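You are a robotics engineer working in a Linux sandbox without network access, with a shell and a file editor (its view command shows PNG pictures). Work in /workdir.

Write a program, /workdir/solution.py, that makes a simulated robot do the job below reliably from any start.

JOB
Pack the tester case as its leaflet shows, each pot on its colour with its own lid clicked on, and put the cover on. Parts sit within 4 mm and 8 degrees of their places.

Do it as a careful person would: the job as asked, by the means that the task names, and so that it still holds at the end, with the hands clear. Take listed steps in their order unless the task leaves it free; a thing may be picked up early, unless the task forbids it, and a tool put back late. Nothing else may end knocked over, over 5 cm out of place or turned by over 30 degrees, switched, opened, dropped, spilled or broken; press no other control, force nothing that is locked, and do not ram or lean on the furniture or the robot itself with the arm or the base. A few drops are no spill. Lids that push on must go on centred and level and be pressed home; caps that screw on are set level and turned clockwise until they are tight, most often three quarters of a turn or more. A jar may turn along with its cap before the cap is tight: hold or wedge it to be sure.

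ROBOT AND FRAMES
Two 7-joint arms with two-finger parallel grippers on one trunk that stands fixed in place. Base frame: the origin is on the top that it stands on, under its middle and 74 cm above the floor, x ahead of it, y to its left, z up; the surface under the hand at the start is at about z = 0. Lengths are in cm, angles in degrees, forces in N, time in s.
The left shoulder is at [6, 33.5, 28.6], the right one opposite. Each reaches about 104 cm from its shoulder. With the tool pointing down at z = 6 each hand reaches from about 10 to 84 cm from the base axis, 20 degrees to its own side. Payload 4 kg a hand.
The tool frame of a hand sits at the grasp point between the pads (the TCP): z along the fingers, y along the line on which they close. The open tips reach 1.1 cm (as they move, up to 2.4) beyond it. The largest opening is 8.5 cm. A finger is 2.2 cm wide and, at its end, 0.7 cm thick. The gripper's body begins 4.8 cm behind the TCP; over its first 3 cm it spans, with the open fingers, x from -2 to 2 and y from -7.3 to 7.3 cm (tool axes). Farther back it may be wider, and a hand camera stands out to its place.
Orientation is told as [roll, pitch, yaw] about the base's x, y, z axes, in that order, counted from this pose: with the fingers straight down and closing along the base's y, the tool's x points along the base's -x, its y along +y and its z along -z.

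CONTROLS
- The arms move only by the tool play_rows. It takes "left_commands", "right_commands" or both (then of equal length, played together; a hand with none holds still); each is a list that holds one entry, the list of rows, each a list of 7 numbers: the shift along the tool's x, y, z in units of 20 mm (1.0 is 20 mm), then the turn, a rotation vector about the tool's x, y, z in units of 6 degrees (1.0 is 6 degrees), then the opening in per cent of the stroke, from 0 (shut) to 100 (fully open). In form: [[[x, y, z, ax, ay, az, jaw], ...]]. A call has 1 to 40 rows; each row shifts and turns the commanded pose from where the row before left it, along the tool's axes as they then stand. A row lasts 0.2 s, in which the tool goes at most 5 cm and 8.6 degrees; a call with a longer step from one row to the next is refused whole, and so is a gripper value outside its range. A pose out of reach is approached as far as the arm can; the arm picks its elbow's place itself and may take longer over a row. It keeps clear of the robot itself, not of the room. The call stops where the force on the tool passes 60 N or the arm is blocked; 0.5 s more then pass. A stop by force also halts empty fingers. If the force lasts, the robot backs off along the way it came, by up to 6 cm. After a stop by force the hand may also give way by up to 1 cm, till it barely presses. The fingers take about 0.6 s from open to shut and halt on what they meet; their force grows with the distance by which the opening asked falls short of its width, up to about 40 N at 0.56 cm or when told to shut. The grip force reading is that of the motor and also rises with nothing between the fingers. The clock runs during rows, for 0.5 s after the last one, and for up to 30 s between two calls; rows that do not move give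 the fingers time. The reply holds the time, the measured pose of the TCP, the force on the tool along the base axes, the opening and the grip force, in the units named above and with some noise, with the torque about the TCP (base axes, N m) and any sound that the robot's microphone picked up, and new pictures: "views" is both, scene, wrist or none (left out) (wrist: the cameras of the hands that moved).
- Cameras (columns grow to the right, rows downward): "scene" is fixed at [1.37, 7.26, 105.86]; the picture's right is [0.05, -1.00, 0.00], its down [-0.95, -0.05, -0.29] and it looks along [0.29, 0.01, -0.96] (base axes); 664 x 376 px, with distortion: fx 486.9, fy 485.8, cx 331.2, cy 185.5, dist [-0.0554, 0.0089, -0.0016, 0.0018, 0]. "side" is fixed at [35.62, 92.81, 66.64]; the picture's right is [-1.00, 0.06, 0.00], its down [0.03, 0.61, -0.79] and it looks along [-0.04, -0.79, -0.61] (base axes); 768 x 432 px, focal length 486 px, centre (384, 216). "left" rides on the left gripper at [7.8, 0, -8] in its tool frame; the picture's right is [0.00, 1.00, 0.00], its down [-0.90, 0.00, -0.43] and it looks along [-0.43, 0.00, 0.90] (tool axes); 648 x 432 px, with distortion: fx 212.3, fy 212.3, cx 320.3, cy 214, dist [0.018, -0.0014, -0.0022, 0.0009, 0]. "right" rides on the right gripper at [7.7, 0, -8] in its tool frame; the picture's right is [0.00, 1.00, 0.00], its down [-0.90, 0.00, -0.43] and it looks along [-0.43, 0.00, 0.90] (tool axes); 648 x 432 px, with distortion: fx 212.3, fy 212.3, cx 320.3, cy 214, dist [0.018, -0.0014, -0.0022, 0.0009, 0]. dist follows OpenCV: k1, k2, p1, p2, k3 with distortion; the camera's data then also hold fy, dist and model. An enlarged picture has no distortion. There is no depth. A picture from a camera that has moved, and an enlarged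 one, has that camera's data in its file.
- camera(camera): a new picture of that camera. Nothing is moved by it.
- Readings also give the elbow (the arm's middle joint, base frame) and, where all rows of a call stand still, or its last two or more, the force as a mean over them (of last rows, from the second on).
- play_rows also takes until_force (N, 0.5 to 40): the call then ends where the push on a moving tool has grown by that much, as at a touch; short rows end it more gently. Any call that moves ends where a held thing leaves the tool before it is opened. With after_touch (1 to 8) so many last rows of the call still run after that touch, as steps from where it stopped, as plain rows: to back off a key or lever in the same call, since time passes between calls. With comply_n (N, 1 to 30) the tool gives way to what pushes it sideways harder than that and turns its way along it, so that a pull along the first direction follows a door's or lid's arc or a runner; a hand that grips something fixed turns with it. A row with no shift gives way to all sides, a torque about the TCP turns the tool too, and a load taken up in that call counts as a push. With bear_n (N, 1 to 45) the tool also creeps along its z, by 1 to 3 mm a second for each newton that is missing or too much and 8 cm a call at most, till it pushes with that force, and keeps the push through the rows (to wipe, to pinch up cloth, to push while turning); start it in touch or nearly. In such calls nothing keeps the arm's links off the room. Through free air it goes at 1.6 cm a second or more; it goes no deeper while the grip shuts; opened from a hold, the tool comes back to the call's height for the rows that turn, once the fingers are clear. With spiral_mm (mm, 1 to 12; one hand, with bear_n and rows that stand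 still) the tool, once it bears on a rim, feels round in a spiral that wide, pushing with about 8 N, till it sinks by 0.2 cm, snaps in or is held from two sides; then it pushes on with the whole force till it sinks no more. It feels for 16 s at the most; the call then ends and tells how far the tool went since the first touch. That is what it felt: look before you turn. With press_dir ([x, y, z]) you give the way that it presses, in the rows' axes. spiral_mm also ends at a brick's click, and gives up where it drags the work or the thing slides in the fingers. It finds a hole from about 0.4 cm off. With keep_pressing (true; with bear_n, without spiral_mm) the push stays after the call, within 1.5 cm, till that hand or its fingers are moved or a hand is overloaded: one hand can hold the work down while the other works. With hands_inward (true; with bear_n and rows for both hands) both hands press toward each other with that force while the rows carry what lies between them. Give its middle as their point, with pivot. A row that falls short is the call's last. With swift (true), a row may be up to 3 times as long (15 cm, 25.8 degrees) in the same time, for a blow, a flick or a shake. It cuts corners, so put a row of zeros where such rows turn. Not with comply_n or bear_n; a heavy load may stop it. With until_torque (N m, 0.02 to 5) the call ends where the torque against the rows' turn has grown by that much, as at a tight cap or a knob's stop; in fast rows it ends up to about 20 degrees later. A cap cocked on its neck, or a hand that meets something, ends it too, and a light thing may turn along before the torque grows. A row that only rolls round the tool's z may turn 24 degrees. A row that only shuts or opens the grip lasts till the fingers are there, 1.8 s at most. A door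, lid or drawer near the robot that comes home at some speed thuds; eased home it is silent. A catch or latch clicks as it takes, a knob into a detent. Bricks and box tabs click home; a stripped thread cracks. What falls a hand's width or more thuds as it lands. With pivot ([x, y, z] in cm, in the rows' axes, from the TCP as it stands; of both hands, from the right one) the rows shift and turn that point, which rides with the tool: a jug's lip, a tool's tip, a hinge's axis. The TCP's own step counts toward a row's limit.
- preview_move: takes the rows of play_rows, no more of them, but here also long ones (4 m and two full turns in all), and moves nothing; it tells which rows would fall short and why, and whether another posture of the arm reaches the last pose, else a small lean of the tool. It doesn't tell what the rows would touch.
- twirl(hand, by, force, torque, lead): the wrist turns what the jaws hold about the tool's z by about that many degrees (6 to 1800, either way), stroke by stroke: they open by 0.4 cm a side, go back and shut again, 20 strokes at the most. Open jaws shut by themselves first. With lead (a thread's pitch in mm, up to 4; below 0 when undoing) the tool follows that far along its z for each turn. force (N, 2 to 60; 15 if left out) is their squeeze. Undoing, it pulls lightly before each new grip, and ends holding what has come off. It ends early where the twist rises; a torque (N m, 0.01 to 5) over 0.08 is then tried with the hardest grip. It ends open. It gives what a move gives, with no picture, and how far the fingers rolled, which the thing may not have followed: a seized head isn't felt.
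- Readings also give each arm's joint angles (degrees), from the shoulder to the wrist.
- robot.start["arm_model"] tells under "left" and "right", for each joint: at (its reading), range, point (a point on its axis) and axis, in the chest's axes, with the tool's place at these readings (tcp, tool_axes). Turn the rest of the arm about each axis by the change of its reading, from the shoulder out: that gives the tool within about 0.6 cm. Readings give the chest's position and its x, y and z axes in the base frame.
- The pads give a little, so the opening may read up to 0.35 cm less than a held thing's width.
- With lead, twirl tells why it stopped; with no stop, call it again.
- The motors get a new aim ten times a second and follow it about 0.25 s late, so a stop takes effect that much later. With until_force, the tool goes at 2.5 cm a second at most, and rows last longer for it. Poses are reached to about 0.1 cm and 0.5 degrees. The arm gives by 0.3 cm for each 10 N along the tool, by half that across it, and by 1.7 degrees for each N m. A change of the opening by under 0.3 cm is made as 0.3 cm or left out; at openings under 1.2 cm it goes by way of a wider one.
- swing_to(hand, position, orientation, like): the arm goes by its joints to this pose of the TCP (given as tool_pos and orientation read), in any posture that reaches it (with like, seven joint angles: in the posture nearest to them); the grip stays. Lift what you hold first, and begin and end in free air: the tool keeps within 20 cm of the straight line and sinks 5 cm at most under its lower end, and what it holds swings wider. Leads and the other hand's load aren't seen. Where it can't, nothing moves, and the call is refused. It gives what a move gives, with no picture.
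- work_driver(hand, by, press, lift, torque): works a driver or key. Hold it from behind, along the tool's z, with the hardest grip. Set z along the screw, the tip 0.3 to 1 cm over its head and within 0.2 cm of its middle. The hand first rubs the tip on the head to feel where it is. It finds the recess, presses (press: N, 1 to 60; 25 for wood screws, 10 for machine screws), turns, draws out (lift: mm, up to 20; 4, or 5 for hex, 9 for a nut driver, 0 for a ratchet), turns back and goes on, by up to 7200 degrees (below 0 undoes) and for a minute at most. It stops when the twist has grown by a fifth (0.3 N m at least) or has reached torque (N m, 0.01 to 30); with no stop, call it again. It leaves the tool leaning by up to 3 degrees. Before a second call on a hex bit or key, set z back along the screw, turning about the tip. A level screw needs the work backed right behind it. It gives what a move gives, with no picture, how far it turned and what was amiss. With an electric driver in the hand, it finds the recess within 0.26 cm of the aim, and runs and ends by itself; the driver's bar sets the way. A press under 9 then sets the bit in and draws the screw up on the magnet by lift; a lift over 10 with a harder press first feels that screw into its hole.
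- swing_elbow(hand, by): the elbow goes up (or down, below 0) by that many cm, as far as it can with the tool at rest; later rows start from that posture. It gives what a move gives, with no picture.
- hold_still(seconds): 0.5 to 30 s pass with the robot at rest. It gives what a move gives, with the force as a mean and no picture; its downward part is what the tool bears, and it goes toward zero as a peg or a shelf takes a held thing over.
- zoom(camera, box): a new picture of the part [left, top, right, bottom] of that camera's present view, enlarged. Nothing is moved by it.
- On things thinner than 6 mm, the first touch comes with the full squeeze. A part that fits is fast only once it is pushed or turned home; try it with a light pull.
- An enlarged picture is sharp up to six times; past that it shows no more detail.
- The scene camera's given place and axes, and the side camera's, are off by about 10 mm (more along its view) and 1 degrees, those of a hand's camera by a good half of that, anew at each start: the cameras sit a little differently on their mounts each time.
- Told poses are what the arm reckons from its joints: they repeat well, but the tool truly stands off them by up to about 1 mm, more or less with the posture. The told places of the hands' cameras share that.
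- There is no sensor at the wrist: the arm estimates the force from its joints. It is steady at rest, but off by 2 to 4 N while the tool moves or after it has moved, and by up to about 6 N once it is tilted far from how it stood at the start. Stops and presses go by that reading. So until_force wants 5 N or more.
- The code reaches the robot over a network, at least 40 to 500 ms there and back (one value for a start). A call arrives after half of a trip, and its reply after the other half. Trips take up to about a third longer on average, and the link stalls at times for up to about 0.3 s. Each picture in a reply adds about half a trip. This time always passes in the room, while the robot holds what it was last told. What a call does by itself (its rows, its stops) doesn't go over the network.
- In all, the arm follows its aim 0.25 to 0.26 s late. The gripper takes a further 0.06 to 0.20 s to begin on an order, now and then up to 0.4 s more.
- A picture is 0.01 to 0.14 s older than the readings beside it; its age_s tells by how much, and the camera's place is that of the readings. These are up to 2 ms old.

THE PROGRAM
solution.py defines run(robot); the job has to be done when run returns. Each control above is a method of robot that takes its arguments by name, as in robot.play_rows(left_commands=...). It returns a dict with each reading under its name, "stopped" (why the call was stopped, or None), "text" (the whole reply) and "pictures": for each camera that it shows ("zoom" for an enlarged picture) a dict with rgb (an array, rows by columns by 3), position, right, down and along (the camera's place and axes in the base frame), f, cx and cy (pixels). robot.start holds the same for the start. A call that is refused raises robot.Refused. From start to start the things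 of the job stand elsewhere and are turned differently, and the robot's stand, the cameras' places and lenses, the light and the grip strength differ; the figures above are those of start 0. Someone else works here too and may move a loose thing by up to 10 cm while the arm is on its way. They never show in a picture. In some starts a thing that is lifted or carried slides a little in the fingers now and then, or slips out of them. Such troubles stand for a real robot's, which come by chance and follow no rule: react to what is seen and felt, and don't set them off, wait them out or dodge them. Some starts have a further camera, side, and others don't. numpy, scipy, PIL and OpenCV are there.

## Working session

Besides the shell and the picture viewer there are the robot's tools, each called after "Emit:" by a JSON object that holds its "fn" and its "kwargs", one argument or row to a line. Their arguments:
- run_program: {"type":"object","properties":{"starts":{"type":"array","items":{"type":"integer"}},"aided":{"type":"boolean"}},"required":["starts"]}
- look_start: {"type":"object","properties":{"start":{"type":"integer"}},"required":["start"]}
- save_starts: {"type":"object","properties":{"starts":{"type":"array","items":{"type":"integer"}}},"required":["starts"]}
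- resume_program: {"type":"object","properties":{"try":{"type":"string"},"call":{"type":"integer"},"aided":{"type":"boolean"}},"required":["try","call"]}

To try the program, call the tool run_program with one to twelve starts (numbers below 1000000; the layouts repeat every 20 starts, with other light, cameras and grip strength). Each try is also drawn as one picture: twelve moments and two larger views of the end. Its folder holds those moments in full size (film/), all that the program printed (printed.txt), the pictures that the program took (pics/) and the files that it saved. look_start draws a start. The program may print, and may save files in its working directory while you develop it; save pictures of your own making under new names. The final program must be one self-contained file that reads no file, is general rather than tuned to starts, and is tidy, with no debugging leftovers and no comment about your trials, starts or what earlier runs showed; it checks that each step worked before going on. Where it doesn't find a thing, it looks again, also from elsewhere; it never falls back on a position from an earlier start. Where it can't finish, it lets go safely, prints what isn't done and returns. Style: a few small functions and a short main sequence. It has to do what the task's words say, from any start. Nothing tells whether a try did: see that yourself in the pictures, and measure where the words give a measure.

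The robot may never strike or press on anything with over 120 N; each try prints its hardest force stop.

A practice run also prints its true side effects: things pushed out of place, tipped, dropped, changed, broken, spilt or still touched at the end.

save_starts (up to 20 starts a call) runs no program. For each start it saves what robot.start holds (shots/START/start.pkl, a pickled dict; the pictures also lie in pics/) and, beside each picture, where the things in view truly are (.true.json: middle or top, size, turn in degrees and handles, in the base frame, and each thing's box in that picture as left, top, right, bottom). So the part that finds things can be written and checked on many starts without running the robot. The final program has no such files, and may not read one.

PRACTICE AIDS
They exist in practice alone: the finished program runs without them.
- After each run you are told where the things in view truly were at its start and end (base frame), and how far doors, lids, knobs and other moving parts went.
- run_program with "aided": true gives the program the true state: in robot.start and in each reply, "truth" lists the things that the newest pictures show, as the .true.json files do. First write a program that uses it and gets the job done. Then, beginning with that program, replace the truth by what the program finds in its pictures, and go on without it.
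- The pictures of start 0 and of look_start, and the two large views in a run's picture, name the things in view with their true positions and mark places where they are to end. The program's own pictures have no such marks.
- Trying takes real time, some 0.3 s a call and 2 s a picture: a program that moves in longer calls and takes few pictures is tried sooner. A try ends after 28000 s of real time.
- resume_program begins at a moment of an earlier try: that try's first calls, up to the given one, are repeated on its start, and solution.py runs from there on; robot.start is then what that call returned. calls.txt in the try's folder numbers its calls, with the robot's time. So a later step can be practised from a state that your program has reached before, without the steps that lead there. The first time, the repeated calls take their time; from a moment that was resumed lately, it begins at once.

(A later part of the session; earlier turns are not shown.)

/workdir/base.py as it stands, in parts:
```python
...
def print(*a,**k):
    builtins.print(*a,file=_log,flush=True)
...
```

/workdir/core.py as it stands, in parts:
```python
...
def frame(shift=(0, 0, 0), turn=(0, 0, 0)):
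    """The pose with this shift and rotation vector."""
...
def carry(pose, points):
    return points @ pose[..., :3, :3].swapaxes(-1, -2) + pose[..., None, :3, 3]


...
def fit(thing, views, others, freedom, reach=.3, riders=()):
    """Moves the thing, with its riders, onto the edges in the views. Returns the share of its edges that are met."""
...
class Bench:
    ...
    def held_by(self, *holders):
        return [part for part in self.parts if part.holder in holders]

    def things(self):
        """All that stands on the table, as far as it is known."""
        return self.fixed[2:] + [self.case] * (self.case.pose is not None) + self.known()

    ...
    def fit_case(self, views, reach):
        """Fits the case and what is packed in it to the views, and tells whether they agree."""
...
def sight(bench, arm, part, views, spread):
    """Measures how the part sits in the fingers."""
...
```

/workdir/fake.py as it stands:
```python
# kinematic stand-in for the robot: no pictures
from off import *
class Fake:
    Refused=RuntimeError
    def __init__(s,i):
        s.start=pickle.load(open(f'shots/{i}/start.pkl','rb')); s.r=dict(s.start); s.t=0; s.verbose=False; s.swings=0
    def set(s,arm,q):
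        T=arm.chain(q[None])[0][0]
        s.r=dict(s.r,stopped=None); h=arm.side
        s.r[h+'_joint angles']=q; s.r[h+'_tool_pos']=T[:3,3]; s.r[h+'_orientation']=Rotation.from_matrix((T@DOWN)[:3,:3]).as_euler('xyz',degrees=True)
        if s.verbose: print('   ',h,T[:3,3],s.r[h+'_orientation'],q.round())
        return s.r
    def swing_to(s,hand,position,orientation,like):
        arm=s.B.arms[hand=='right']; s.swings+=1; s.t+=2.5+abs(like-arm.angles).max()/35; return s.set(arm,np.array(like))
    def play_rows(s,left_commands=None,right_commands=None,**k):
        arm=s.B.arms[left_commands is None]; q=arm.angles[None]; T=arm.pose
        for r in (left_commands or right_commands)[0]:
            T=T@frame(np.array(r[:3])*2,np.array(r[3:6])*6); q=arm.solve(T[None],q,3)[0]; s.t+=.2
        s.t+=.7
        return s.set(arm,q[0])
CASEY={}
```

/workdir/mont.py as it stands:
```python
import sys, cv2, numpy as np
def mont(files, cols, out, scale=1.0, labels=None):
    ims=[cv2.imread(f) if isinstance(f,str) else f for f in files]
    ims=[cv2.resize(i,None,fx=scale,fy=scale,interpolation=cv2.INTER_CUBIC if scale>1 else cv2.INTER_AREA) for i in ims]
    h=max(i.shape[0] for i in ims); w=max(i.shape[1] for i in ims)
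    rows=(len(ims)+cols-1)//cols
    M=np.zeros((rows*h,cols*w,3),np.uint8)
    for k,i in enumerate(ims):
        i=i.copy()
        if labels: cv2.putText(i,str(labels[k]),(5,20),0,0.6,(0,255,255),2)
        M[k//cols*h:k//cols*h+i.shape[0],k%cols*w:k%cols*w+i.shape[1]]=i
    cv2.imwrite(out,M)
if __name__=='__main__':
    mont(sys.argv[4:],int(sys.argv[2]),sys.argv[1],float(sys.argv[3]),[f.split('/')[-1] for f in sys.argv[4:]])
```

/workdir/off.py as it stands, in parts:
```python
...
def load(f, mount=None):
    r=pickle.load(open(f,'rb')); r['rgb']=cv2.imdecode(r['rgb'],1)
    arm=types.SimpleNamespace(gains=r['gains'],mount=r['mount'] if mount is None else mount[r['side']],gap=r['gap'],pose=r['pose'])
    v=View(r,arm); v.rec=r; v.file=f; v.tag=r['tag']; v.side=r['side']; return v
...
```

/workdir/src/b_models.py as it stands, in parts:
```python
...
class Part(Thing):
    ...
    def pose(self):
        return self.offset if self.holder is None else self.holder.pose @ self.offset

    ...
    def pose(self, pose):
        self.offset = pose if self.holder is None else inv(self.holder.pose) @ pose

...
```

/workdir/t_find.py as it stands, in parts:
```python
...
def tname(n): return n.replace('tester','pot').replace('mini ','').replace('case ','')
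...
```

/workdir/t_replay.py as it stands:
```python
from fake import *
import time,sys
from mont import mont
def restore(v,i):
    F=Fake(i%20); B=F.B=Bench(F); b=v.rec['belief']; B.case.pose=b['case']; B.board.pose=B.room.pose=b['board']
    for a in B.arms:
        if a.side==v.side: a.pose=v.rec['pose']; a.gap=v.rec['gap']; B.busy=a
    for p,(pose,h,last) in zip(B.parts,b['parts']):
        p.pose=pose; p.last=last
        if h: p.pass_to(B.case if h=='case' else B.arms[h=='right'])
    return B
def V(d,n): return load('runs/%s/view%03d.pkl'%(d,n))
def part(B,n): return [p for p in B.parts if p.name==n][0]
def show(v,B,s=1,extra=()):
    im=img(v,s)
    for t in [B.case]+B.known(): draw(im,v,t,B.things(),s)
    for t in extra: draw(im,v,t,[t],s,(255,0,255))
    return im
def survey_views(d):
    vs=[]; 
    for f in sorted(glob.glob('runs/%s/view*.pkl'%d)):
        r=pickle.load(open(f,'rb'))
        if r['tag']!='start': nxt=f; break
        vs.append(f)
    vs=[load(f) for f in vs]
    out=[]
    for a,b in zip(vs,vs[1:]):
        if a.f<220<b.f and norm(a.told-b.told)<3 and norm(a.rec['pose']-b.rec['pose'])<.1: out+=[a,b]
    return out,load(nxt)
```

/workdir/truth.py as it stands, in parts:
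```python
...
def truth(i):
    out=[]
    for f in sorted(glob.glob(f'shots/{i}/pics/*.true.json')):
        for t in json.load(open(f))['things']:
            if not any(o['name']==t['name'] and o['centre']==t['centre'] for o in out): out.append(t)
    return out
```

Emit:
{"fn": "run_program", "kwargs": {
  "starts": [0,3,7,19]
}}

```text
start 0: the program ran to its end; ended at 1179 s after 499 calls; force stops 0; side effects: none; picture: runs/012_start0/film.png
truly, at the start (base frame, cm): red tester middle [32.7, -11.7, 2.9], turned -72.0 degrees; orange tester middle [10.4, 15.1, 2.0], turned -40.0 degrees; yellow tester middle [13.6, -23.1, 2.0], turned -15.0 degrees; green tester middle [9.1, 2.3, 2.0], turned 30.0 degrees; blue tester middle [35.6, -1.6, 2.9], turned 72.0 degrees; purple tester middle [14.5, -13.7, 2.0], turned -28.0 degrees; mini roller middle [51.5, 10.0, 3.4], turned 137.0 degrees; mini brush middle [45.7, 26.8, 1.5], turned -88.0 degrees; mini roller middle [45.0, 1.9, 3.4], turned -4.0 degrees; mini brush middle [50.7, 26.8, 1.5], turned -93.0 degrees; swatch book middle [45.0, 46.1, 1.6], turned -36.0 degrees; case cover middle [27.5, 45.0, 5.0], turned 92.0 degrees; red lid middle [33.3, -22.0, 1.5], turned -25.0 degrees; orange lid middle [42.5, -25.4, 1.5], turned -161.0 degrees; yellow lid middle [43.1, -4.3, 1.5], turned -92.0 degrees; green lid middle [44.5, -10.6, 1.5], turned 51.0 degrees
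truly, at the end (base frame, cm): red tester middle [38.6, 23.5, 3.9], turned 147.0 degrees; orange tester middle [10.4, 15.1, 2.0], turned -40.0 degrees; yellow tester middle [13.6, -23.1, 2.0], turned -15.0 degrees; green tester middle [9.1, 2.3, 2.0], turned 30.0 degrees; blue tester middle [35.6, -1.6, 2.9], turned 72.0 degrees; purple tester middle [33.2, 12.8, 3.9], turned -117.0 degrees; mini roller middle [38.6, 7.0, 4.4], turned 104.0 degrees; mini brush middle [24.1, 9.9, 3.9], turned -90.0 degrees; mini roller middle [33.1, 7.0, 4.4], turned -46.0 degrees; mini brush middle [24.1, 20.9, 3.9], turned -90.0 degrees; swatch book middle [28.2, 15.3, 4.0], turned -90.0 degrees; case cover middle [31.2, 43.0, 5.0], turned -90.0 degrees; red lid middle [38.6, 23.5, 5.7], turned 70.0 degrees; orange lid middle [42.5, -25.4, 1.5], turned -161.0 degrees; yellow lid middle [43.1, -4.3, 1.5], turned -92.0 degrees; green lid middle [44.5, -10.6, 1.5], turned 51.0 degrees
brush: it does not go in
brush: it does not go in
cover: the case is not to be seen
cover: the case is not to be seen
cover: the case is not to be seen
cover: the case is not to be seen
cover: the case is not to be seen
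cover: the case is not to be seen
cover: the case is not to be seen
cover: the case is not to be seen
Not done: orange pot, yellow pot, green pot, blue pot, orange lid, yellow lid, green lid, blue lid, cover

start 3: the program ran to its end; ended at 1136 s after 673 calls; force stops 0; side effects: none; picture: runs/012_start3/film.png
truly, at the start (base frame, cm): red tester middle [29.6, -15.5, 2.9], turned -62.0 degrees; orange tester middle [22.4, -15.9, 2.9], turned -17.0 degrees; yellow tester middle [29.5, -31.6, 2.9], turned -84.0 degrees; green tester middle [22.3, -25.8, 2.9], turned 154.0 degrees; blue tester middle [32.7, -5.0, 2.9], turned -2.0 degrees; purple tester middle [19.0, -8.2, 2.4], turned 97.0 degrees; mini roller middle [48.0, 31.1, 3.4], turned -92.0 degrees; mini brush middle [46.2, 19.0, 1.5], turned -100.0 degrees; mini roller middle [48.9, -3.0, 3.4], turned 118.0 degrees; mini brush middle [50.7, 21.8, 1.5], turned -93.0 degrees; swatch book middle [48.2, 40.3, 1.6], turned -93.0 degrees; case cover middle [27.7, 41.0, 5.0], turned 50.0 degrees; red lid middle [42.5, -29.8, 1.5], turned -109.0 degrees; orange lid middle [36.3, -32.8, 1.3], turned 106.0 degrees; yellow lid middle [48.7, -8.7, 1.5], turned -90.0 degrees; green lid middle [40.0, -19.8, 1.5], turned 94.0 degrees
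truly, at the end (base frame, cm): red tester middle [38.5, 18.6, 3.9], turned 169.0 degrees; orange tester middle [22.4, -15.9, 2.9], turned -17.0 degrees; yellow tester middle [29.5, -31.6, 2.9], turned -84.0 degrees; green tester middle [22.3, -25.8, 2.9], turned 154.0 degrees; blue tester middle [32.7, -5.0, 2.9], turned -2.0 degrees; purple tester middle [33.1, 7.8, 3.9], turned -38.0 degrees; mini roller middle [33.0, 2.0, 4.4], turned -115.0 degrees; mini brush middle [24.0, 15.8, 3.9], turned -90.0 degrees; mini roller middle [38.5, 2.0, 4.4], turned 120.0 degrees; mini brush middle [24.0, 4.9, 3.9], turned -90.0 degrees; swatch book middle [28.0, 10.4, 4.0], turned -90.0 degrees; case cover middle [27.7, 41.0, 5.0], turned 50.0 degrees; red lid middle [38.5, 18.6, 5.7], turned -139.0 degrees; orange lid middle [36.3, -32.8, 1.3], turned 106.0 degrees; yellow lid middle [48.7, -8.7, 1.5], turned -90.0 degrees; green lid middle [40.0, -19.8, 1.5], turned 94.0 degrees
purple pot: it does not go in
roller: it cannot be made out in the fingers
roller: it does not go in
brush: the fingers did not close on it
brush: it does not go in
brush: it does not go in
brush: the fingers have no room there
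brush: it does not go in
brush: the fingers have no room there
brush: it does not go in
brush: the fingers have no room there
Not done: orange pot, yellow pot, green pot, blue pot, orange lid, yellow lid, green lid, blue lid, brush, cover

start 7: the program ran to its end; ended at 935 s after 464 calls; force stops 0; side effects: none; picture: runs/012_start7/film.png
truly, at the start (base frame, cm): red tester middle [29.4, -10.8, 2.9], turned 42.0 degrees; orange tester middle [12.6, 12.8, 2.0], turned -111.0 degrees; yellow tester middle [13.3, -24.3, 2.0], turned -4.0 degrees; green tester middle [22.6, -11.5, 2.9], turned -62.0 degrees; blue tester middle [34.2, -3.9, 2.9], turned -75.0 degrees; purple tester middle [10.3, 2.1, 2.0], turned 100.0 degrees; mini roller middle [46.7, 16.4, 3.4], turned -156.0 degrees; mini brush middle [45.7, 26.8, 1.5], turned -88.0 degrees; mini roller middle [47.1, 8.2, 3.4], turned -46.0 degrees; mini brush middle [50.6, 34.7, 1.5], turned -96.0 degrees; swatch book middle [49.0, 51.0, 1.6], turned -76.0 degrees; case cover middle [28.3, 46.7, 5.0], turned -124.0 degrees; red lid middle [40.6, -24.2, 1.5], turned -94.0 degrees; orange lid middle [49.0, -27.6, 1.4], turned -165.0 degrees; yellow lid middle [51.3, 0.8, 1.5], turned -10.0 degrees; green lid middle [39.6, -11.8, 1.5], turned -107.0 degrees
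truly, at the end (base frame, cm): red tester middle [38.6, 23.6, 3.9], turned -104.0 degrees; orange tester middle [12.6, 12.8, 2.0], turned -111.0 degrees; yellow tester middle [13.3, -24.3, 2.0], turned -4.0 degrees; green tester middle [22.6, -11.5, 2.9], turned -62.0 degrees; blue tester middle [34.2, -3.9, 2.9], turned -75.0 degrees; purple tester middle [33.2, 12.8, 3.9], turned 144.0 degrees; mini roller middle [38.6, 7.0, 4.4], turned 149.0 degrees; mini brush middle [24.1, 20.9, 3.9], turned -91.0 degrees; mini roller middle [33.1, 7.1, 4.4], turned -89.0 degrees; mini brush middle [24.0, 9.8, 3.9], turned -90.0 degrees; swatch book middle [28.1, 15.4, 4.0], turned -90.0 degrees; case cover middle [31.3, 43.5, 5.0], turned 90.0 degrees; red lid middle [38.6, 23.6, 5.7], turned 21.0 degrees; orange lid middle [49.0, -27.6, 1.4], turned -165.0 degrees; yellow lid middle [51.3, 0.8, 1.5], turned -10.0 degrees; green lid middle [39.6, -11.8, 1.5], turned -107.0 degrees
brush: it does not go in
brush: the fingers did not close on it
cover: the case is not to be seen
cover: the case is not to be seen
cover: the case is not to be seen
cover: the case is not to be seen
cover: the case is not to be seen
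cover: the case is not to be seen
cover: the case is not to be seen
cover: the case is not to be seen
Not done: orange pot, yellow pot, green pot, blue pot, orange lid, yellow lid, green lid, blue lid, cover

start 19: the program ran to its end; ended at 1287 s after 648 calls; force stops 0; side effects: none; picture: runs/012_start19/film.png
truly, at the start (base frame, cm): red tester middle [6.6, -22.5, 2.0], turned 99.0 degrees; orange tester middle [26.0, -10.4, 2.9], turned 93.0 degrees; yellow tester middle [28.9, -31.8, 1.8], turned -7.0 degrees; green tester middle [14.5, -6.8, 2.0], turned -6.0 degrees; blue tester middle [35.7, -2.9, 2.9], turned -176.0 degrees; purple tester middle [19.0, -17.8, 2.4], turned -158.0 degrees; mini roller middle [50.4, 11.5, 3.4], turned -153.0 degrees; mini brush middle [45.7, 26.8, 1.5], turned -88.0 degrees; mini roller middle [49.4, 18.7, 3.4], turned -109.0 degrees; mini brush middle [50.7, 26.8, 1.5], turned -93.0 degrees; swatch book middle [48.2, 45.3, 1.6], turned -93.0 degrees; case cover middle [31.5, 49.0, 5.0], turned 171.0 degrees; red lid middle [43.5, -28.0, 1.2], turned 150.0 degrees; orange lid middle [39.9, -21.5, 1.5], turned 82.0 degrees; yellow lid middle [46.8, 4.7, 1.5], turned -30.0 degrees; green lid middle [51.3, -26.1, 1.5], turned -110.0 degrees
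truly, at the end (base frame, cm): red tester middle [38.6, 23.5, 3.9], turned -101.0 degrees; orange tester middle [26.0, -10.4, 2.9], turned 93.0 degrees; yellow tester middle [28.9, -31.8, 1.8], turned -7.0 degrees; green tester middle [14.5, -6.8, 2.0], turned -6.0 degrees; blue tester middle [35.7, -2.9, 2.9], turned -176.0 degrees; purple tester middle [33.2, 12.8, 3.9], turned 108.0 degrees; mini roller middle [50.4, 11.5, 3.4], turned -153.0 degrees; mini brush middle [45.7, 26.8, 1.5], turned -88.0 degrees; mini roller middle [49.4, 18.7, 3.4], turned -109.0 degrees; mini brush middle [50.7, 26.8, 1.5], turned -93.0 degrees; swatch book middle [48.2, 45.3, 1.6], turned -93.0 degrees; case cover middle [31.5, 49.0, 5.0], turned 171.0 degrees; red lid middle [38.6, 23.4, 5.8], turned -113.0 degrees; orange lid middle [39.9, -21.5, 1.5], turned 82.0 degrees; yellow lid middle [46.8, 4.7, 1.5], turned -30.0 degrees; green lid middle [51.3, -26.1, 1.5], turned -110.0 degrees
red lid: it is no longer there
red lid: it is not to be seen
red lid: it is not to be seen
red lid: it is not to be seen
red lid: it is not to be seen
red lid: it is not to be seen
red lid: it is not to be seen
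Not done: orange pot, yellow pot, green pot, blue pot, red lid, orange lid, yellow lid, green lid, blue lid, purple lid, roller, roller, swatch book, brush, brush, cover
```

```bash
cd /workdir; for s in 0 3; do echo == $s; grep -E "^PART|proud|check|pressed|TROUBLE" runs/012_start$s/log.txt | cut -c1-175 | sed 's/  */ /g' | head -64; done
```

```text
== 0
PART red pot 0 [ 32.72 -11.65 2.9 0. 0. 179.87]
 proud 0.06 hold [ 0.19 0.09 2.07 22.91 -178.01 -0.45] [ 0.9 65.77 0.69] case [31.58 15.38 0.02 0. 0. -0.35] [ 0.88 109.05 0.97]
 check red pot 1.56 [ 6.78 8.2 4.02 -0.43 1.66 29.86] [6.8 8.2 3.9] [ 0.93 94.33 0.96]
PART purple pot 0 [ 14.49 -13.71 2. -0. -0. -128.45]
 proud 0.11 hold [ 0. -0. 2.11 -155.56 89.45 -1.71] [ 0.93 69.53 0.56] case [31.69 15.3 0.01 0. 0. -0.28] [ 0.94 107.88 1. ]
 check purple pot 1.53 [ 1.35 -2.54 4.07 -0.08 -1.82 -164.97] [ 1.4 -2.6 3.9] [ 0.89 81.65 0.98]
PART red lid 0 [ 33.15 -21.97 1.51 0. 0. 172.78]
 proud 0.25 hold [ 0.32 0.09 2.31 -150.75 -87.13 13.67] [ 0.93 80.87 0.98] case [31.58 15.38 0.01 0. 0. -0.33] [ 0.86 81.4 0.98]
 pressed 0.06 69, 69.39] | left joints allow a turn about the tool's z of: [150.0, -350.0] | chest position: [0.01, 0.02, 28.58] | chest axes: [[1.0, 0.0, 0.0003], [0.0, 1.0
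 check red lid 1.77 [ 6.82 8.14 5.86 0.74 0.63 -179.98] [6.8 8.2 5.7] [ 0.86 74.84 0.97]
PART purple lid 0 [ 48.87 -21.5 1.52 0. 0. 122.09]
 proud 0.25 hold [ 0.06 0.08 2.27 88.8 153.96 2.39] [ 0.85 80.5 0.99] case [31.76 15.34 0.04 0. 0. 0.35] [ 0.82 102.75 0.96]
 pressed 0.02 0, 59.38] | right joints allow a turn about the tool's z of: [270.0, -170.0] | chest position: [0.01, 0.02, 28.58] | chest axes: [[1.0, 0.0, 0.0003], [0.0, 1.0
 check purple lid 1.84 [ 1.45 -2.52 5.85 0.63 0.13 -15.5 ] [ 1.4 -2.6 5.7] [ 0.87 83.61 0.96]
PART roller 0 [ 51.36 9.96 3.47 0.07 -0.55 -161.92]
 proud 0.14 hold [ -0.03 0.09 2.29 109.59 -142.39 -0.48] [ 0.95 68.96 0.45] case [31.76 15.34 -0.03 0. 0. 0.2 ] [ 0.81 65.72 0.94]
 check roller 1.49 [ 6.82 -8.25 4.51 -0.36 0.28 -119.88] [ 6.8 -8.3 4.4] [ 0.84 68.23 0.97]
PART roller 0 [ 45.07 1.97 3.44 -0. -0. -135.73]
 proud 1.26 hold [ -0.16 0.06 2.35 -177.09 22.95 -4.75] [ 0.66 67.15 0.31] case [31.76 15.31 0.06 0. 0. 0.14] [ 0.91 55.07 0.97]
 proud 1.26 hold [ -0.07 0.11 2.37 -177. 22.87 -4.12] [ 0.67 66.45 0.25] case [31.78 15.32 0.05 0. 0. 0.2 ] [ 0.91 60.04 0.97]
 proud 0.05 hold [ 0.14 0.13 2.24 -178.16 23.21 0.01] [ 0.92 65.21 0.25] case [31.77 15.32 0.06 0. 0. 0.17] [ 0.92 60.04 0.97]
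 check roller 1.5 [ 1.38 -8.31 4.5 0.43 0.02 105.12] [ 1.4 -8.3 4.4] [ 0.96 38.51 0.95]
PART swatch book 0 [ 44.96 46.13 1.59 0. 0. 143.35]
 proud 0.02 hold [ -0.03 -0.02 2.37 -179.95 -0.58 0.34] [ 0.98 261.62 0.84] case [31.69 15.31 0.02 0. 0. -0.31] [ 0.72 85.55 0.97]
 check swatch book 1.81 [-3.58 0.03 4.1 0.8 0. 90.38] [-3.63 0. 4. ] [ 0.73 75.2 0.93]
PART brush 0 [ 50.55 26.7 1.54 3.34 -3.41 -92.76]
 proud 0.25 hold [ 0.37 0.09 2.42 178.96 0.03 -18.23] [ 0.86 69.31 0.55] case [31.64 15.3 -0.06 0. 0. -0.19] [ 0.81 36.33 1. ]
 check brush 1.44 [ -7.65 5.46 4.16 0.25 0.35 -90.3 ] [-7.73 5.5 3.9 ] [ 0.84 52.23 0.97]
PART brush 0 [ 45.61 27. 1.5 0.52 0.48 -88.07]
 proud 0.54 hold [ 0.12 -0.02 2.05 1.12 -178.1 -0.01] [ 0.87 67.61 0.58] case [31.75 15.26 -0.02 0. 0. -0.54] [ 0.84 37.25 1. ]
 proud 0.6 hold [ 0.16 -0.02 1.98 1.31 -177.2 -0.07] [ 0.83 66.33 0.6 ] case [31.76 15.26 -0.02 0. 0. -0.57] [ 0.84 36.23 1. ]
 proud 0.6 hold [ 0.15 -0.02 1.93 1.03 -176.09 -0.11] [ 0.85 65.85 0.59] case [31.74 15.26 -0.02 0. 0. -0.49] [ 0.85 34.61 1. ]
 proud 0.56 hold [ 0.15 -0.03 1.94 1.06 -175.18 -0.12] [ 0.84 64.63 0.57] case [31.73 15.26 -0. 0. 0. -0.54] [ 0.84 34.36 1. ]
TROUBLE it does not go in
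 proud 0.17 hold [ 0.09 -0.01 2.15 0.04 -175.38 -0.19] [ 0.84 64.52 0.54] case [31.73 15.26 -0. 0. 0. -0.54] [ 0.84 34.36 1. ]
PART brush 1 None
 proud 0.36 hold [ 0.18 0.12 2.21 0.5 -178.57 0.13] [ 0.89 62.82 0.63] case [31.83 15.34 -0.05 0. 0. -0.08] [ 0.85 33.59 1. ]
 proud 0.3 hold [ 0.14 0.12 2.2 0.32 -176.48 0.07] [ 0.89 61.05 0.62] case [31.83 15.31 -0.05 0. 0. -0.09] [ 0.85 31.08 1. ]
 proud 0.59 hold [ 0.19 0.09 2.12 0.41 -174.33 0.03] [ 0.86 59.25 0.61] case [31.81 15.32 -0.03 0. 0. -0.06] [ 0.84 30.91 0.96]
 proud 0.62 hold [ 0.25 0.07 2. 0.35 -173.42 -0. ] [ 0.78 58.71 0.56] case [31.8 15.35 -0.03 0. 0. -0.05] [ 0.86 30.4 1. ]
TROUBLE it does not go in
 proud 0.17 hold [ 0.08 0.1 2.25 -0.17 -174.31 -0.11] [ 0.88 59.33 0.6 ] case [31.8 15.35 -0.03 0. 0. -0.05] [ 0.86 30.4 1. ]
PART brush 2 None
 proud 0.13 hold [ 0.18 0.1 2.29 179.75 0.4 0.8 ] [ 0.76 74.39 0.5 ] case [31.64 15.37 0.01 0. 0. -0.03] [ 0.73 17.66 1. ]
 check brush 1.4 [ -7.64 -5.51 4.09 0.87 0.4 -89.36] [-7.73 -5.5 3.9 ] [ 0.75 41.84 0.97]
PART cover 0 [ 27.78 44.96 5.03 -0.57 0.13 -82.64]
TROUBLE the case is not to be seen
 proud 0.06 hold [ -0.2 -0.01 4.76 -179.32 0.77 1.06] [ 0.32 112.09 0.3 ] case [31.67 15.34 0.02 0. 0. -0.2 ] [ 0.3 27.06 -0.32]
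PART cover 1 None
TROUBLE the case is not to be seen
 proud 0.22 hold [ -1.85 -0.03 4.99 -179.91 -0.78 -3.92] [ 0.24 102.49 0.33] case [31.67 15.34 0.02 0. 0. -0.2 ] [ 0.27 27.25 -0.21]
PART cover 2 None
TROUBLE the case is not to be seen
 proud -0.1 hold [ -0.13 0.02 4.81 179.38 0.05 -1.45] [ 0.69 115.03 0.26] case [31.67 15.34 0.02 0. 0. -0.2 ] [ 0.29 25.15 -0.38]
PART cover 3 None
TROUBLE the case is not to be seen
 proud -0.1 hold [ -0.12 0.01 4.88 -0.1 179.49 0.95] [ 0.72 111.8 0.28] case [31.67 15.34 0.02 0. 0. -0.2 ] [ 0.27 26.32 -0.38]
PART cover 4 None
TROUBLE the case is not to be seen
 proud -0.0 hold [ 0.29 0.05 4.8 -0.62 179.64 0.06] [ 0.81 115.98 0.36] case [31.67 15.34 0.02 0. 0. -0.2 ] [ 0.28 27.76 -0.27]
PART cover 5 None
TROUBLE the case is not to be seen
 proud -0.0 hold [ 0.15 0.1 4.68 -179.94 -0.46 -1.08] [ 0.83 117.9 0.32] case [31.67 15.34 0.02 0. 0. -0.2 ] [ 0.23 28.21 -0.29]
PART cover 6 None
== 3
PART red pot 0 [ 29.4 -15.41 2.93 -0. -0. -104.94]
 proud 0.09 hold [ 0.03 0.05 2.12 127.44 126.98 1.03] [ 0.91 65.22 0.69] case [31.64 10.44 0.03 0. 0. -0.23] [ 0.87 110.67 0.98]
 check red pot 1.58 [ 6.68 8.17 4.07 1.23 2.25 135.18] [6.8 8.2 3.9] [ 0.87 94.71 0.97]
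PART purple pot 0 [18.4 -8.17 2.27 2.2 0.85 18.74]
 proud 0.84 hold [ -0.28 0.11 2.51 -42.51 156.64 -6.29] [ 0.41 66.01 0.52] case [31.72 10.35 0.05 0. 0. -0.09] [ 0.9 112.26 0.98]
 proud 1.04 hold [ -0.22 0.15 2.33 -42.16 153.36 -6.99] [ 0.54 66.81 0.51] case [31.69 10.36 0.04 0. 0. -0.08] [ 0.91 112.35 0.98]
 proud 1.17 hold [ -0.17 0.19 2.23 -42.4 152.13 -6.92] [ 0.57 66.26 0.51] case [31.71 10.35 0.03 0. 0. -0.09] [ 0.9 111.02 0.98]
 proud 1.26 hold [ -0.18 0.18 2.22 -42.49 151.28 -6.98] [ 0.58 64.92 0.55] case [31.7 10.34 0.03 0. 0. -0.14] [ 0.89 110.98 0.94]
TROUBLE it does not go in
 proud 0.46 hold [ -0.31 0.15 2.25 -42.77 151.4 -6.85] [ 0.56 65.13 0.5 ] case [31.7 10.34 0.03 0. 0. -0.14] [ 0.89 110.98 0.94]
 proud 0.51 hold [ -0.32 0.15 2.22 -42.93 151.41 -6.81] [ 0.58 66.14 0.49] case [31.7 10.34 0.03 0. 0. -0.14] [ 0.89 110.98 0.94]
 proud 0.51 hold [ -0.33 0.12 2.22 -43.03 151.54 -6.76] [ 0.55 65.31 0.5 ] case [31.7 10.34 0.03 0. 0. -0.14] [ 0.89 110.98 0.94]
 proud 0.52 hold [ -0.3 0.15 2.2 -43.27 151.37 -6.64] [ 0.56 66.18 0.48] case [31.7 10.34 0.03 0. 0. -0.14] [ 0.89 110.98 0.94]
PART purple pot 1 None
 proud 0.04 hold [ 0.05 0.04 2.03 -88.36 156.51 -0.44] [ 0.93 70.46 0.54] case [31.71 10.4 0.08 0. 0. -0.16] [ 0.89 67.74 0.92]
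 check purple pot 1.5 [ 1.33 -2.58 4.05 -0.2 0.19 -59.74] [ 1.4 -2.6 3.9] [ 0.88 73.47 0.98]
PART red lid 0 [ 42.3 -29.62 1.59 -2.85 -1.63 -45.86]
 proud 0.31 hold [ -0.06 -0.02 2.14 -90.01 -154.88 0.09] [ 0.93 85.96 0.98] case [31.61 10.41 0.03 0. 0. -0.22] [ 0.81 92.42 0.96]
 pressed 0.13 , 54.19] | right joints allow a turn about the tool's z of: [360.0, -50.0] | chest position: [-0.01, -0.01, 28.59] | chest axes: [[1.0, 0.0, 0.0003], [0.0, 1.0
 check red lid 1.89 [ 6.72 8.24 5.91 -0.09 -0.4 90.28] [6.8 8.2 5.7] [ 0.75 77.63 0.98]
PART purple lid 0 [ 48.55 -16.6 1.5 -0. -0. -93.09]
 proud 0.18 hold [ -0.04 -0.08 2.27 -165.75 68.53 -1.45] [ 0.86 86.14 1. ] case [31.55 10.31 0.02 0. 0. -0.3 ] [ 0.86 108.19 0.99]
 pressed -0.06 60.79] | right joints allow a turn about the tool's z of: [310.0, -150.0] | chest position: [-0.01, -0.01, 28.59] | chest axes: [[1.0, 0.0, 0.0002], [0.0, 1.
 check purple lid 1.86 [ 1.41 -2.49 5.89 -0.75 -0.71 179.92] [ 1.4 -2.6 5.7] [ 0.9 82.69 0.98]
PART roller 0 [ 48.77 -2.9 3.45 0. 0. -33.42]
 proud 0.16 hold [ 0.01 -0.04 2.2 68.5 -165.74 -0.63] [ 0.94 67.81 0.44] case [31.66 10.33 -0.04 0. 0. -0.26] [ 0.76 65.9 0.94]
 check roller 1.59 [ 6.83 -8.29 4.53 -0.32 0. -89.56] [ 6.8 -8.3 4.4] [ 0.78 67.43 0.97]
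PART roller 0 [ 48.02 31.25 3.42 0. 0. -21.22]
TROUBLE it cannot be made out in the fingers
 proud 0.16 hold [ 0.08 0.06 2.26 -89.71 155.45 -0.91] [ 0.83 72.23 0.39] case [31.61 10.33 -0.02 0. 0. -0.4 ] [ 0.78 67.43 0.97]
PART roller 1 None
 proud 0.85 hold [ -0.73 -0.04 2.82 -124.89 124.64 -5.43] [ 0.55 74.08 0.17] case [31.6 10.31 0.03 0. 0. -0.3 ] [ 0.9 65.53 0.97]
 proud 0.85 hold [ -0.75 -0.08 2.82 -124.93 124.64 -5.12] [ 0.59 73.95 0.3 ] case [31.58 10.29 0.01 0. 0. -0.31] [ 0.87 74.35 0.96]
 proud 0.8 hold [ -0.74 -0.08 2.86 -124.72 124.23 -4.96] [ 0.63 73.97 0.29] case [31.58 10.29 0.01 0. 0. -0.3 ] [ 0.88 75.07 0.97]
 proud 0.81 hold [ -0.73 -0.06 2.86 -124.63 124.24 -5.23] [ 0.6 73.23 0.3 ] case [31.6 10.34 0.02 0. 0. -0.36] [ 0.85 74.79 0.97]
TROUBLE it does not go in
 proud 0.16 hold [ 0.01 -0.01 2.23 -127.06 126.85 -0.97] [ 0.68 70.48 0.14] case [31.6 10.34 0.02 0. 0. -0.36] [ 0.85 74.79 0.97]
PART roller 2 None
 proud 1.2 hold [ -0.22 -0.04 2.47 -67.86 163.94 -1. ] [ 0.57 68.35 0.24] case [31.61 10.31 0.05 0. 0. -0.31] [ 0.9 65.54 0.97]
 proud 0.06 hold [ 0.09 -0.04 2.31 68.73 -166.05 -0.34] [ 0.92 68.7 0.27] case [31.59 10.33 0.03 0. 0. -0.34] [ 0.89 70.84 0.96]
 check roller 1.45 [ 1.33 -8.3 4.56 -0.19 0.7 -120.06] [ 1.4 -8.3 4.4] [ 0.94 58.19 0.93]
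PART swatch book 0 [48.17 40.45 1.62 0.23 0.22 86.77]
 proud 0.11 hold [ -0.01 0.01 2.36 179.5 0.45 0.88] [ 0.98 251.34 0.83] case [31.7 10.41 0.02 0. 0. -0.12] [ 0.69 84.54 0.97]
 check swatch book 1.81 [-3.67 0.04 4.13 0.63 -0.58 90.06] [-3.63 0. 4. ] [ 0.84 74.28 0.95]
PART brush 0 [ 45.86 19.32 1.51 -1.76 3.41 -103.06]
 proud 0.23 hold [ 0.61 0.01 2.37 179.02 -0.03 -17.79] [ 0.9 65.04 0.65] case [31.69 10.38 -0.09 0. 0. -0.27] [ 0.72 34.69 0.99]
 check brush 1.44 [ -7.72 5.43 4.24 0.81 0.74 -90.12] [-7.73 5.5 3.9 ] [ 0.73 54.53 0.95]
PART brush 1 [ 24. 15.86 4.14 0.81 0.74 -90.43]
TROUBLE the fingers did not close on it
PART brush 2 None
 proud 0.17 hold [ 0.63 -0. 2.5 178.44 0.21 -20.83] [ 0.78 64.29 0.65] case [31.65 10.42 -0.1 0. 0. -0.25] [ 0.69 34.25 0.95]
 check brush 1.46 [ -7.69 5.61 4.09 -0.51 -0.29 -89.69] [-7.73 5.5 3.9 ] [ 0.72 53.09 0.96]
PART brush 0 [ 50.74 22.15 1.49 -0.58 -0.25 -93.58]
 proud 0.49 hold [ 0.21 0.02 2.25 -0.25 -178.66 0.3 ] [ 0.74 62.58 0.61] case [31.68 10.45 0.01 0. 0. -0.29] [ 0.81 46.87 0.94]
 proud 0.63 hold [ 0.27 0.04 2.07 -0.24 -177.03 0.3 ] [ 0.8 61.43 0.56] case [31.69 10.43 0.03 0. 0. -0.33] [ 0.79 42.5 0.98]
 proud 0.66 hold [ 0.3 -0.02 2.03 -0.23 -175.79 0.32] [ 0.78 60.91 0.55] case [31.66 10.44 0.02 0. 0. -0.36] [ 0.78 39.21 0.98]
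 proud 0.64 hold [ 0.33 0.02 1.99 -0.3 -174.39 0.29] [ 0.8 58.57 0.57] case [31.69 10.46 0.01 0. 0. -0.35] [ 0.8 37.69 0.96]
TROUBLE it does not go in
 proud 0.24 hold [ 0.12 -0.05 2.24 -0.7 -174.92 0.37] [ 0.91 62.1 0.46] case [31.69 10.46 0.01 0. 0. -0.35] [ 0.8 37.69 0.96]
PART brush 1 None
 proud 0.32 hold [ 0.17 -0.05 2.17 1.38 -177.72 0.29] [ 0.82 67.3 0.6 ] case [31.52 10.22 -0.03 0. 0. -0.45] [ 0.71 34.65 0.98]
 proud 0.36 hold [ 0.22 -0.05 2.06 1.42 -175.24 0.25] [ 0.83 64.45 0.56] case [31.52 10.29 -0.04 0. 0. -0.39] [ 0.79 32.26 0.98]
 proud 0.37 hold [ 0.27 -0.07 1.96 1.3 -172.29 0.22] [ 0.86 62.38 0.54] case [31.52 10.27 -0.05 0. 0. -0.37] [ 0.77 31.88 0.96]
 proud 0.39 hold [ 0.32 -0.07 1.86 1.17 -169.4 0.22] [ 0.88 59.72 0.52] case [31.53 10.3 -0.01 0. 0. -0.4 ] [ 0.8 26.79 1. ]
```

```bash
cd /workdir && cat > t_bias.py <<'E'
from t_replay import *
from t_find import tname
def allviews(d): return [load(f) for f in sorted(glob.glob('runs/%s/view*.pkl'%d))]
if __name__=='__main__':
  S={}
  for d in sys.argv[1:]:
    i=int(d.split('start')[1]); T=truth(i%20); seen=set()
    for v in allviews(d):
        if v.tag=='start' or v.f<250: continue
        B=restore(v,i)
        if B.held_by(*B.arms): continue
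        for t in T:
            n=tname(t['name']); c=np.array(t['centre'])
            ps=[p for p in B.parts if p.name==n and (p.pose if p.pose is not None else p.last) is not None and norm((p.pose if p.pose is not None else p.last)[:3,3]-c)<.6]
            if not ps or t['tilt']>1 or norm(v.eye-c)>30 or n!=v.tag: continue
            p=ps[0]; p.pose=p.pose if p.pose is not None else p.last
            p.pose=frame(c,[0,0,np.degrees(np.arctan2(p.pose[1,0],p.pose[0,0]))])
            s=fit(p,[v],B.things(),np.diag([.5,.5,.5,.01,.01,3]),.3)
            if s>.6: S.setdefault(n.split()[-1],[]).append(np.r_[carry(inv(v.camera),p.pose[None,:3,3])[0]-carry(inv(v.camera),c[None])[0],p.pose[2,3]-c[2],norm(v.eye-c),s,i,v.side=='left'])
  for k,a in S.items(): print(k); print(np.array(a))
E
python t_bias.py 011_start0 011_start3 012_start0 012_start3 012_start7 012_start19
```

```text
pot
[[ 0.03  0.06 -0.04  0.07 20.85  0.86  0.    1.  ]
 [ 0.07 -0.   -0.12  0.12 21.05  0.93  0.    0.  ]
 [ 0.03  0.07 -0.13  0.13 18.68  0.89  0.    0.  ]
 [ 0.16  0.02 -0.01  0.01 21.39  0.95  0.    0.  ]
 [ 0.04  0.05 -0.04  0.06 20.25  0.86  0.    0.  ]
 [ 0.06  0.1   0.01  0.04 21.    0.9   0.    1.  ]
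 [-0.1   0.05 -0.16  0.17 21.61  0.88  3.    1.  ]
 [ 0.1   0.09 -0.1   0.13 21.81  0.87  3.    1.  ]
 [-0.01  0.03 -0.22  0.22 22.59  0.92  3.    1.  ]
 [-0.04 -0.02 -0.19  0.12 20.94  0.77  3.    1.  ]
 [-0.02 -0.05 -0.18  0.14 21.69  0.88  3.    1.  ]
 [ 0.01  0.1  -0.03  0.07 20.87  0.87  0.    1.  ]
 [ 0.07 -0.01 -0.08  0.07 20.88  0.87  0.    1.  ]
 [-0.11  0.04 -0.06  0.07 21.53  0.89  3.    1.  ]
 [ 0.17  0.27  0.14 -0.01 21.29  0.93  7.    0.  ]
 [-0.05  0.04  0.02  0.02 19.71  0.87  7.    1.  ]
 [ 0.08  0.03 -0.03  0.04 19.11  0.73 19.    0.  ]]
lid
[[ 0.1   0.11 -0.12  0.15 20.43  0.93  0.    0.  ]
 [-0.01  0.01 -0.21  0.17 20.61  0.94  0.    1.  ]
 [ 0.07  0.11 -0.11  0.14 20.97  0.82  3.    0.  ]
 [ 0.17  0.16  0.03  0.05 21.36  0.91  7.    0.  ]]
roller
[[ 0.11  0.06 -0.06  0.08 20.57  0.96  0.    0.  ]
 [ 0.11  0.08 -0.07  0.09 21.45  0.9   0.    0.  ]
 [ 0.08 -0.04 -0.17  0.14 25.51  0.85  0.    0.  ]
 [ 0.09  0.04 -0.    0.02 20.46  0.94  0.    0.  ]
 [-0.06 -0.07 -0.13  0.08 21.02  0.89  3.    0.  ]
 [ 0.08  0.13 -0.11  0.15 21.76  0.84  3.    1.  ]
 [ 0.23 -0.07 -0.06  0.02 25.86  0.68  7.    0.  ]
 [ 0.16  0.14  0.1  -0.03 21.48  0.9   7.    0.  ]]
book
[[-0.01 -0.03  0.06 -0.07 21.18  0.96  0.    1.  ]
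 [-0.05 -0.04 -0.04  0.02 21.95  0.94  3.    1.  ]
 [-0.02  0.1   0.04  0.01 21.11  0.89  7.    1.  ]]
brush
[[ 0.12  0.13  0.16 -0.05 20.97  0.79  0.    1.  ]
 [ 0.05  0.04  0.37 -0.27 20.84  0.85  0.    1.  ]
 [-0.06  0.05  0.18 -0.15 21.34  0.88  0.    1.  ]
 [ 0.07  0.02  0.21 -0.15 21.19  0.73  3.    1.  ]
 [-0.01  0.08  0.12 -0.04 23.55  0.84  3.    1.  ]
 [-0.06 -0.03  0.14 -0.14 22.05  0.85  3.    1.  ]
 [-0.    0.04  0.28 -0.19 21.01  0.82  7.    1.  ]
 [ 0.02  0.08 -0.32  0.3  26.59  0.77  7.    1.  ]
 [-0.03  0.03  0.    0.01 26.8   0.86  7.    1.  ]
 [ 0.05  0.11 -0.15  0.18 22.29  0.81  7.    1.  ]
 [-0.02  0.02  0.02 -0.01 26.75  0.85  7.    1.  ]
 [ 0.07  0.13 -0.09  0.15 19.02  0.91  7.    1.  ]
 [-0.04 -0.02 -0.01 -0.01 21.88  0.78  7.    1.  ]]
```

```bash
cd /workdir && awk '/PART brush 0/{c++} c==2&&n<30{print; n++}' runs/012_start0/log.txt | cut -c1-170 | sed 's/  */ /g'; grep -n "view.*cover" runs/012_start0/log.txt | head -8
```

```text
PART brush 0 [ 45.61 27. 1.5 0.52 0.48 -88.07]
 [205] 509.9 swing l n=0 [45.58, 26.94, 13.41] [0.0, 0.5, -88.2] F [-2.5, -1.2, -0.5] gap 1.66 
 [206] 511.4 play_ l n=2 [45.65, 26.96, 12.99] [0.0, 0.8, -87.9] F [-1.6, -1.0, 1.1] gap 4.54 
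 view 65 brush f=464
 found brush 1.53 [45.64 26.71 1.46] tilt 0.0 moved 0.29
 look 0.1s missing []
 [208] 514.1 play_ l n=2 [45.63, 26.65, 12.99] [0.0, -0.1, -88.4] F [-1.0, -0.7, -1.8] gap 2.94 
 [209] 518.7 play_ l n=7 {'until_force': 8} [45.6, 26.75, 3.88] [0.0, 0.0, -87.9] F [-0.7, -0.7, 0.4] gap 2.94 
 [210] 520.1 play_ l n=1 [45.61, 26.74, 3.89] [0.0, 0.0, -87.9] F [-0.5, -0.7, 0.9] gap 1.6 
 [211] 522.0 play_ l n=4 [45.62, 26.76, 14.28] [0.0, 0.0, -87.8] F [-2.3, 0.2, -1.4] gap 1.6 
 [212] 526.1 swing l n=0 [23.86, 9.83, 14.32] [-0.2, 0.0, -90.1] F [-0.2, 0.4, 0.5] gap 1.6 
 [213] 527.5 play_ l n=2 [23.8, 9.97, 10.87] [0.3, 0.0, -90.1] F [-2.4, -0.6, 0.0] gap 1.6 
 view 66 brush f=212
 [215] 531.2 play_ l n=4 {'until_force': 8} [23.99, 9.8, 7.34] [-0.1, -0.5, -90.6] F [-1.6, 0.7, 0.9] gap 1.6 
 view 67 brush f=212
 view 68 brush f=642
 [218] 535.6 play_ l n=10 {'until_force': 6} [24.01, 9.74, 6.47] [-0.1, -1.9, -89.7] F [-3.4, -1.1, 0.8] gap 1.6 stopped in row 8 (left hand): the force on the tool chan
 proud 0.54 hold [ 0.12 -0.02 2.05 1.12 -178.1 -0.01] [ 0.87 67.61 0.58] case [31.75 15.26 -0.02 0. 0. -0.54] [ 0.84 37.25 1. ]
 [219] 537.0 play_ l n=2 [24.04, 9.7, 7.18] [-0.1, -1.9, -89.7] F [-1.9, 1.0, -1.2] gap 1.6 
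 [220] 538.4 play_ l n=2 {'until_force': 8} [24.02, 9.83, 7.28] [-0.1, -1.9, -89.7] F [-1.7, -0.3, -1.6] gap 1.6 
 view 69 brush f=212
 view 70 brush f=637
 [223] 542.7 play_ l n=10 {'until_force': 6} [23.94, 9.78, 6.46] [0.1, -3.1, -89.8] F [-2.6, 0.6, 0.2] gap 1.6 stopped in row 7 (left hand): the force on the tool change
 proud 0.6 hold [ 0.16 -0.02 1.98 1.31 -177.2 -0.07] [ 0.83 66.33 0.6 ] case [31.76 15.26 -0.02 0. 0. -0.57] [ 0.84 36.23 1. ]
 [224] 544.1 play_ l n=2 [23.92, 9.81, 7.16] [0.1, -3.1, -89.8] F [-2.6, 0.0, -2.0] gap 1.6 
 [225] 545.5 play_ l n=2 {'until_force': 8} [24.01, 9.81, 7.11] [0.0, -2.6, -89.8] F [-1.5, -1.0, -1.7] gap 1.6 
 view 71 brush f=212
 view 72 brush f=637
 [228] 549.9 play_ l n=10 {'until_force': 6} [24.09, 9.63, 6.42] [0.1, -3.9, -89.8] F [-1.7, -1.4, 0.8] gap 1.6 stopped in row 7 (left hand): the force on the tool chang
 proud 0.6 hold [ 0.15 -0.02 1.93 1.03 -176.09 -0.11] [ 0.85 65.85 0.59] case [31.74 15.26 -0.02 0. 0. -0.49] [ 0.85 34.61 1. ]
412:  view 100 cover f=218
421:  view 101 cover f=212
425:  view 102 cover f=212
427:  view 103 cover f=212
428:  view 104 cover f=253
436:  view 105 cover f=212
437:  view 106 cover f=421
442:  view 107 cover f=218
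```

```bash
cd /workdir && python - <<'E'
from t_replay import *
ims=[]
for n in (67,68,69,70):
    v=V('012_start0',n); B=restore(V('012_start0',n),0)
    if n in (67,68):
        p=B.held_by(*B.arms)[0]; vs=[V('012_start0',67),V('012_start0',68)]; sight(B,B.busy,p,vs,False); B.fit_case(vs,.3); ims.append(show(v,B,1))
for n in (101,102):
    v=V('012_start0',n); B=restore(v,0); ims.append(show(v,B,1))
mont(ims,2,'tmp/a.png')
E
```

```text
(no output)
```

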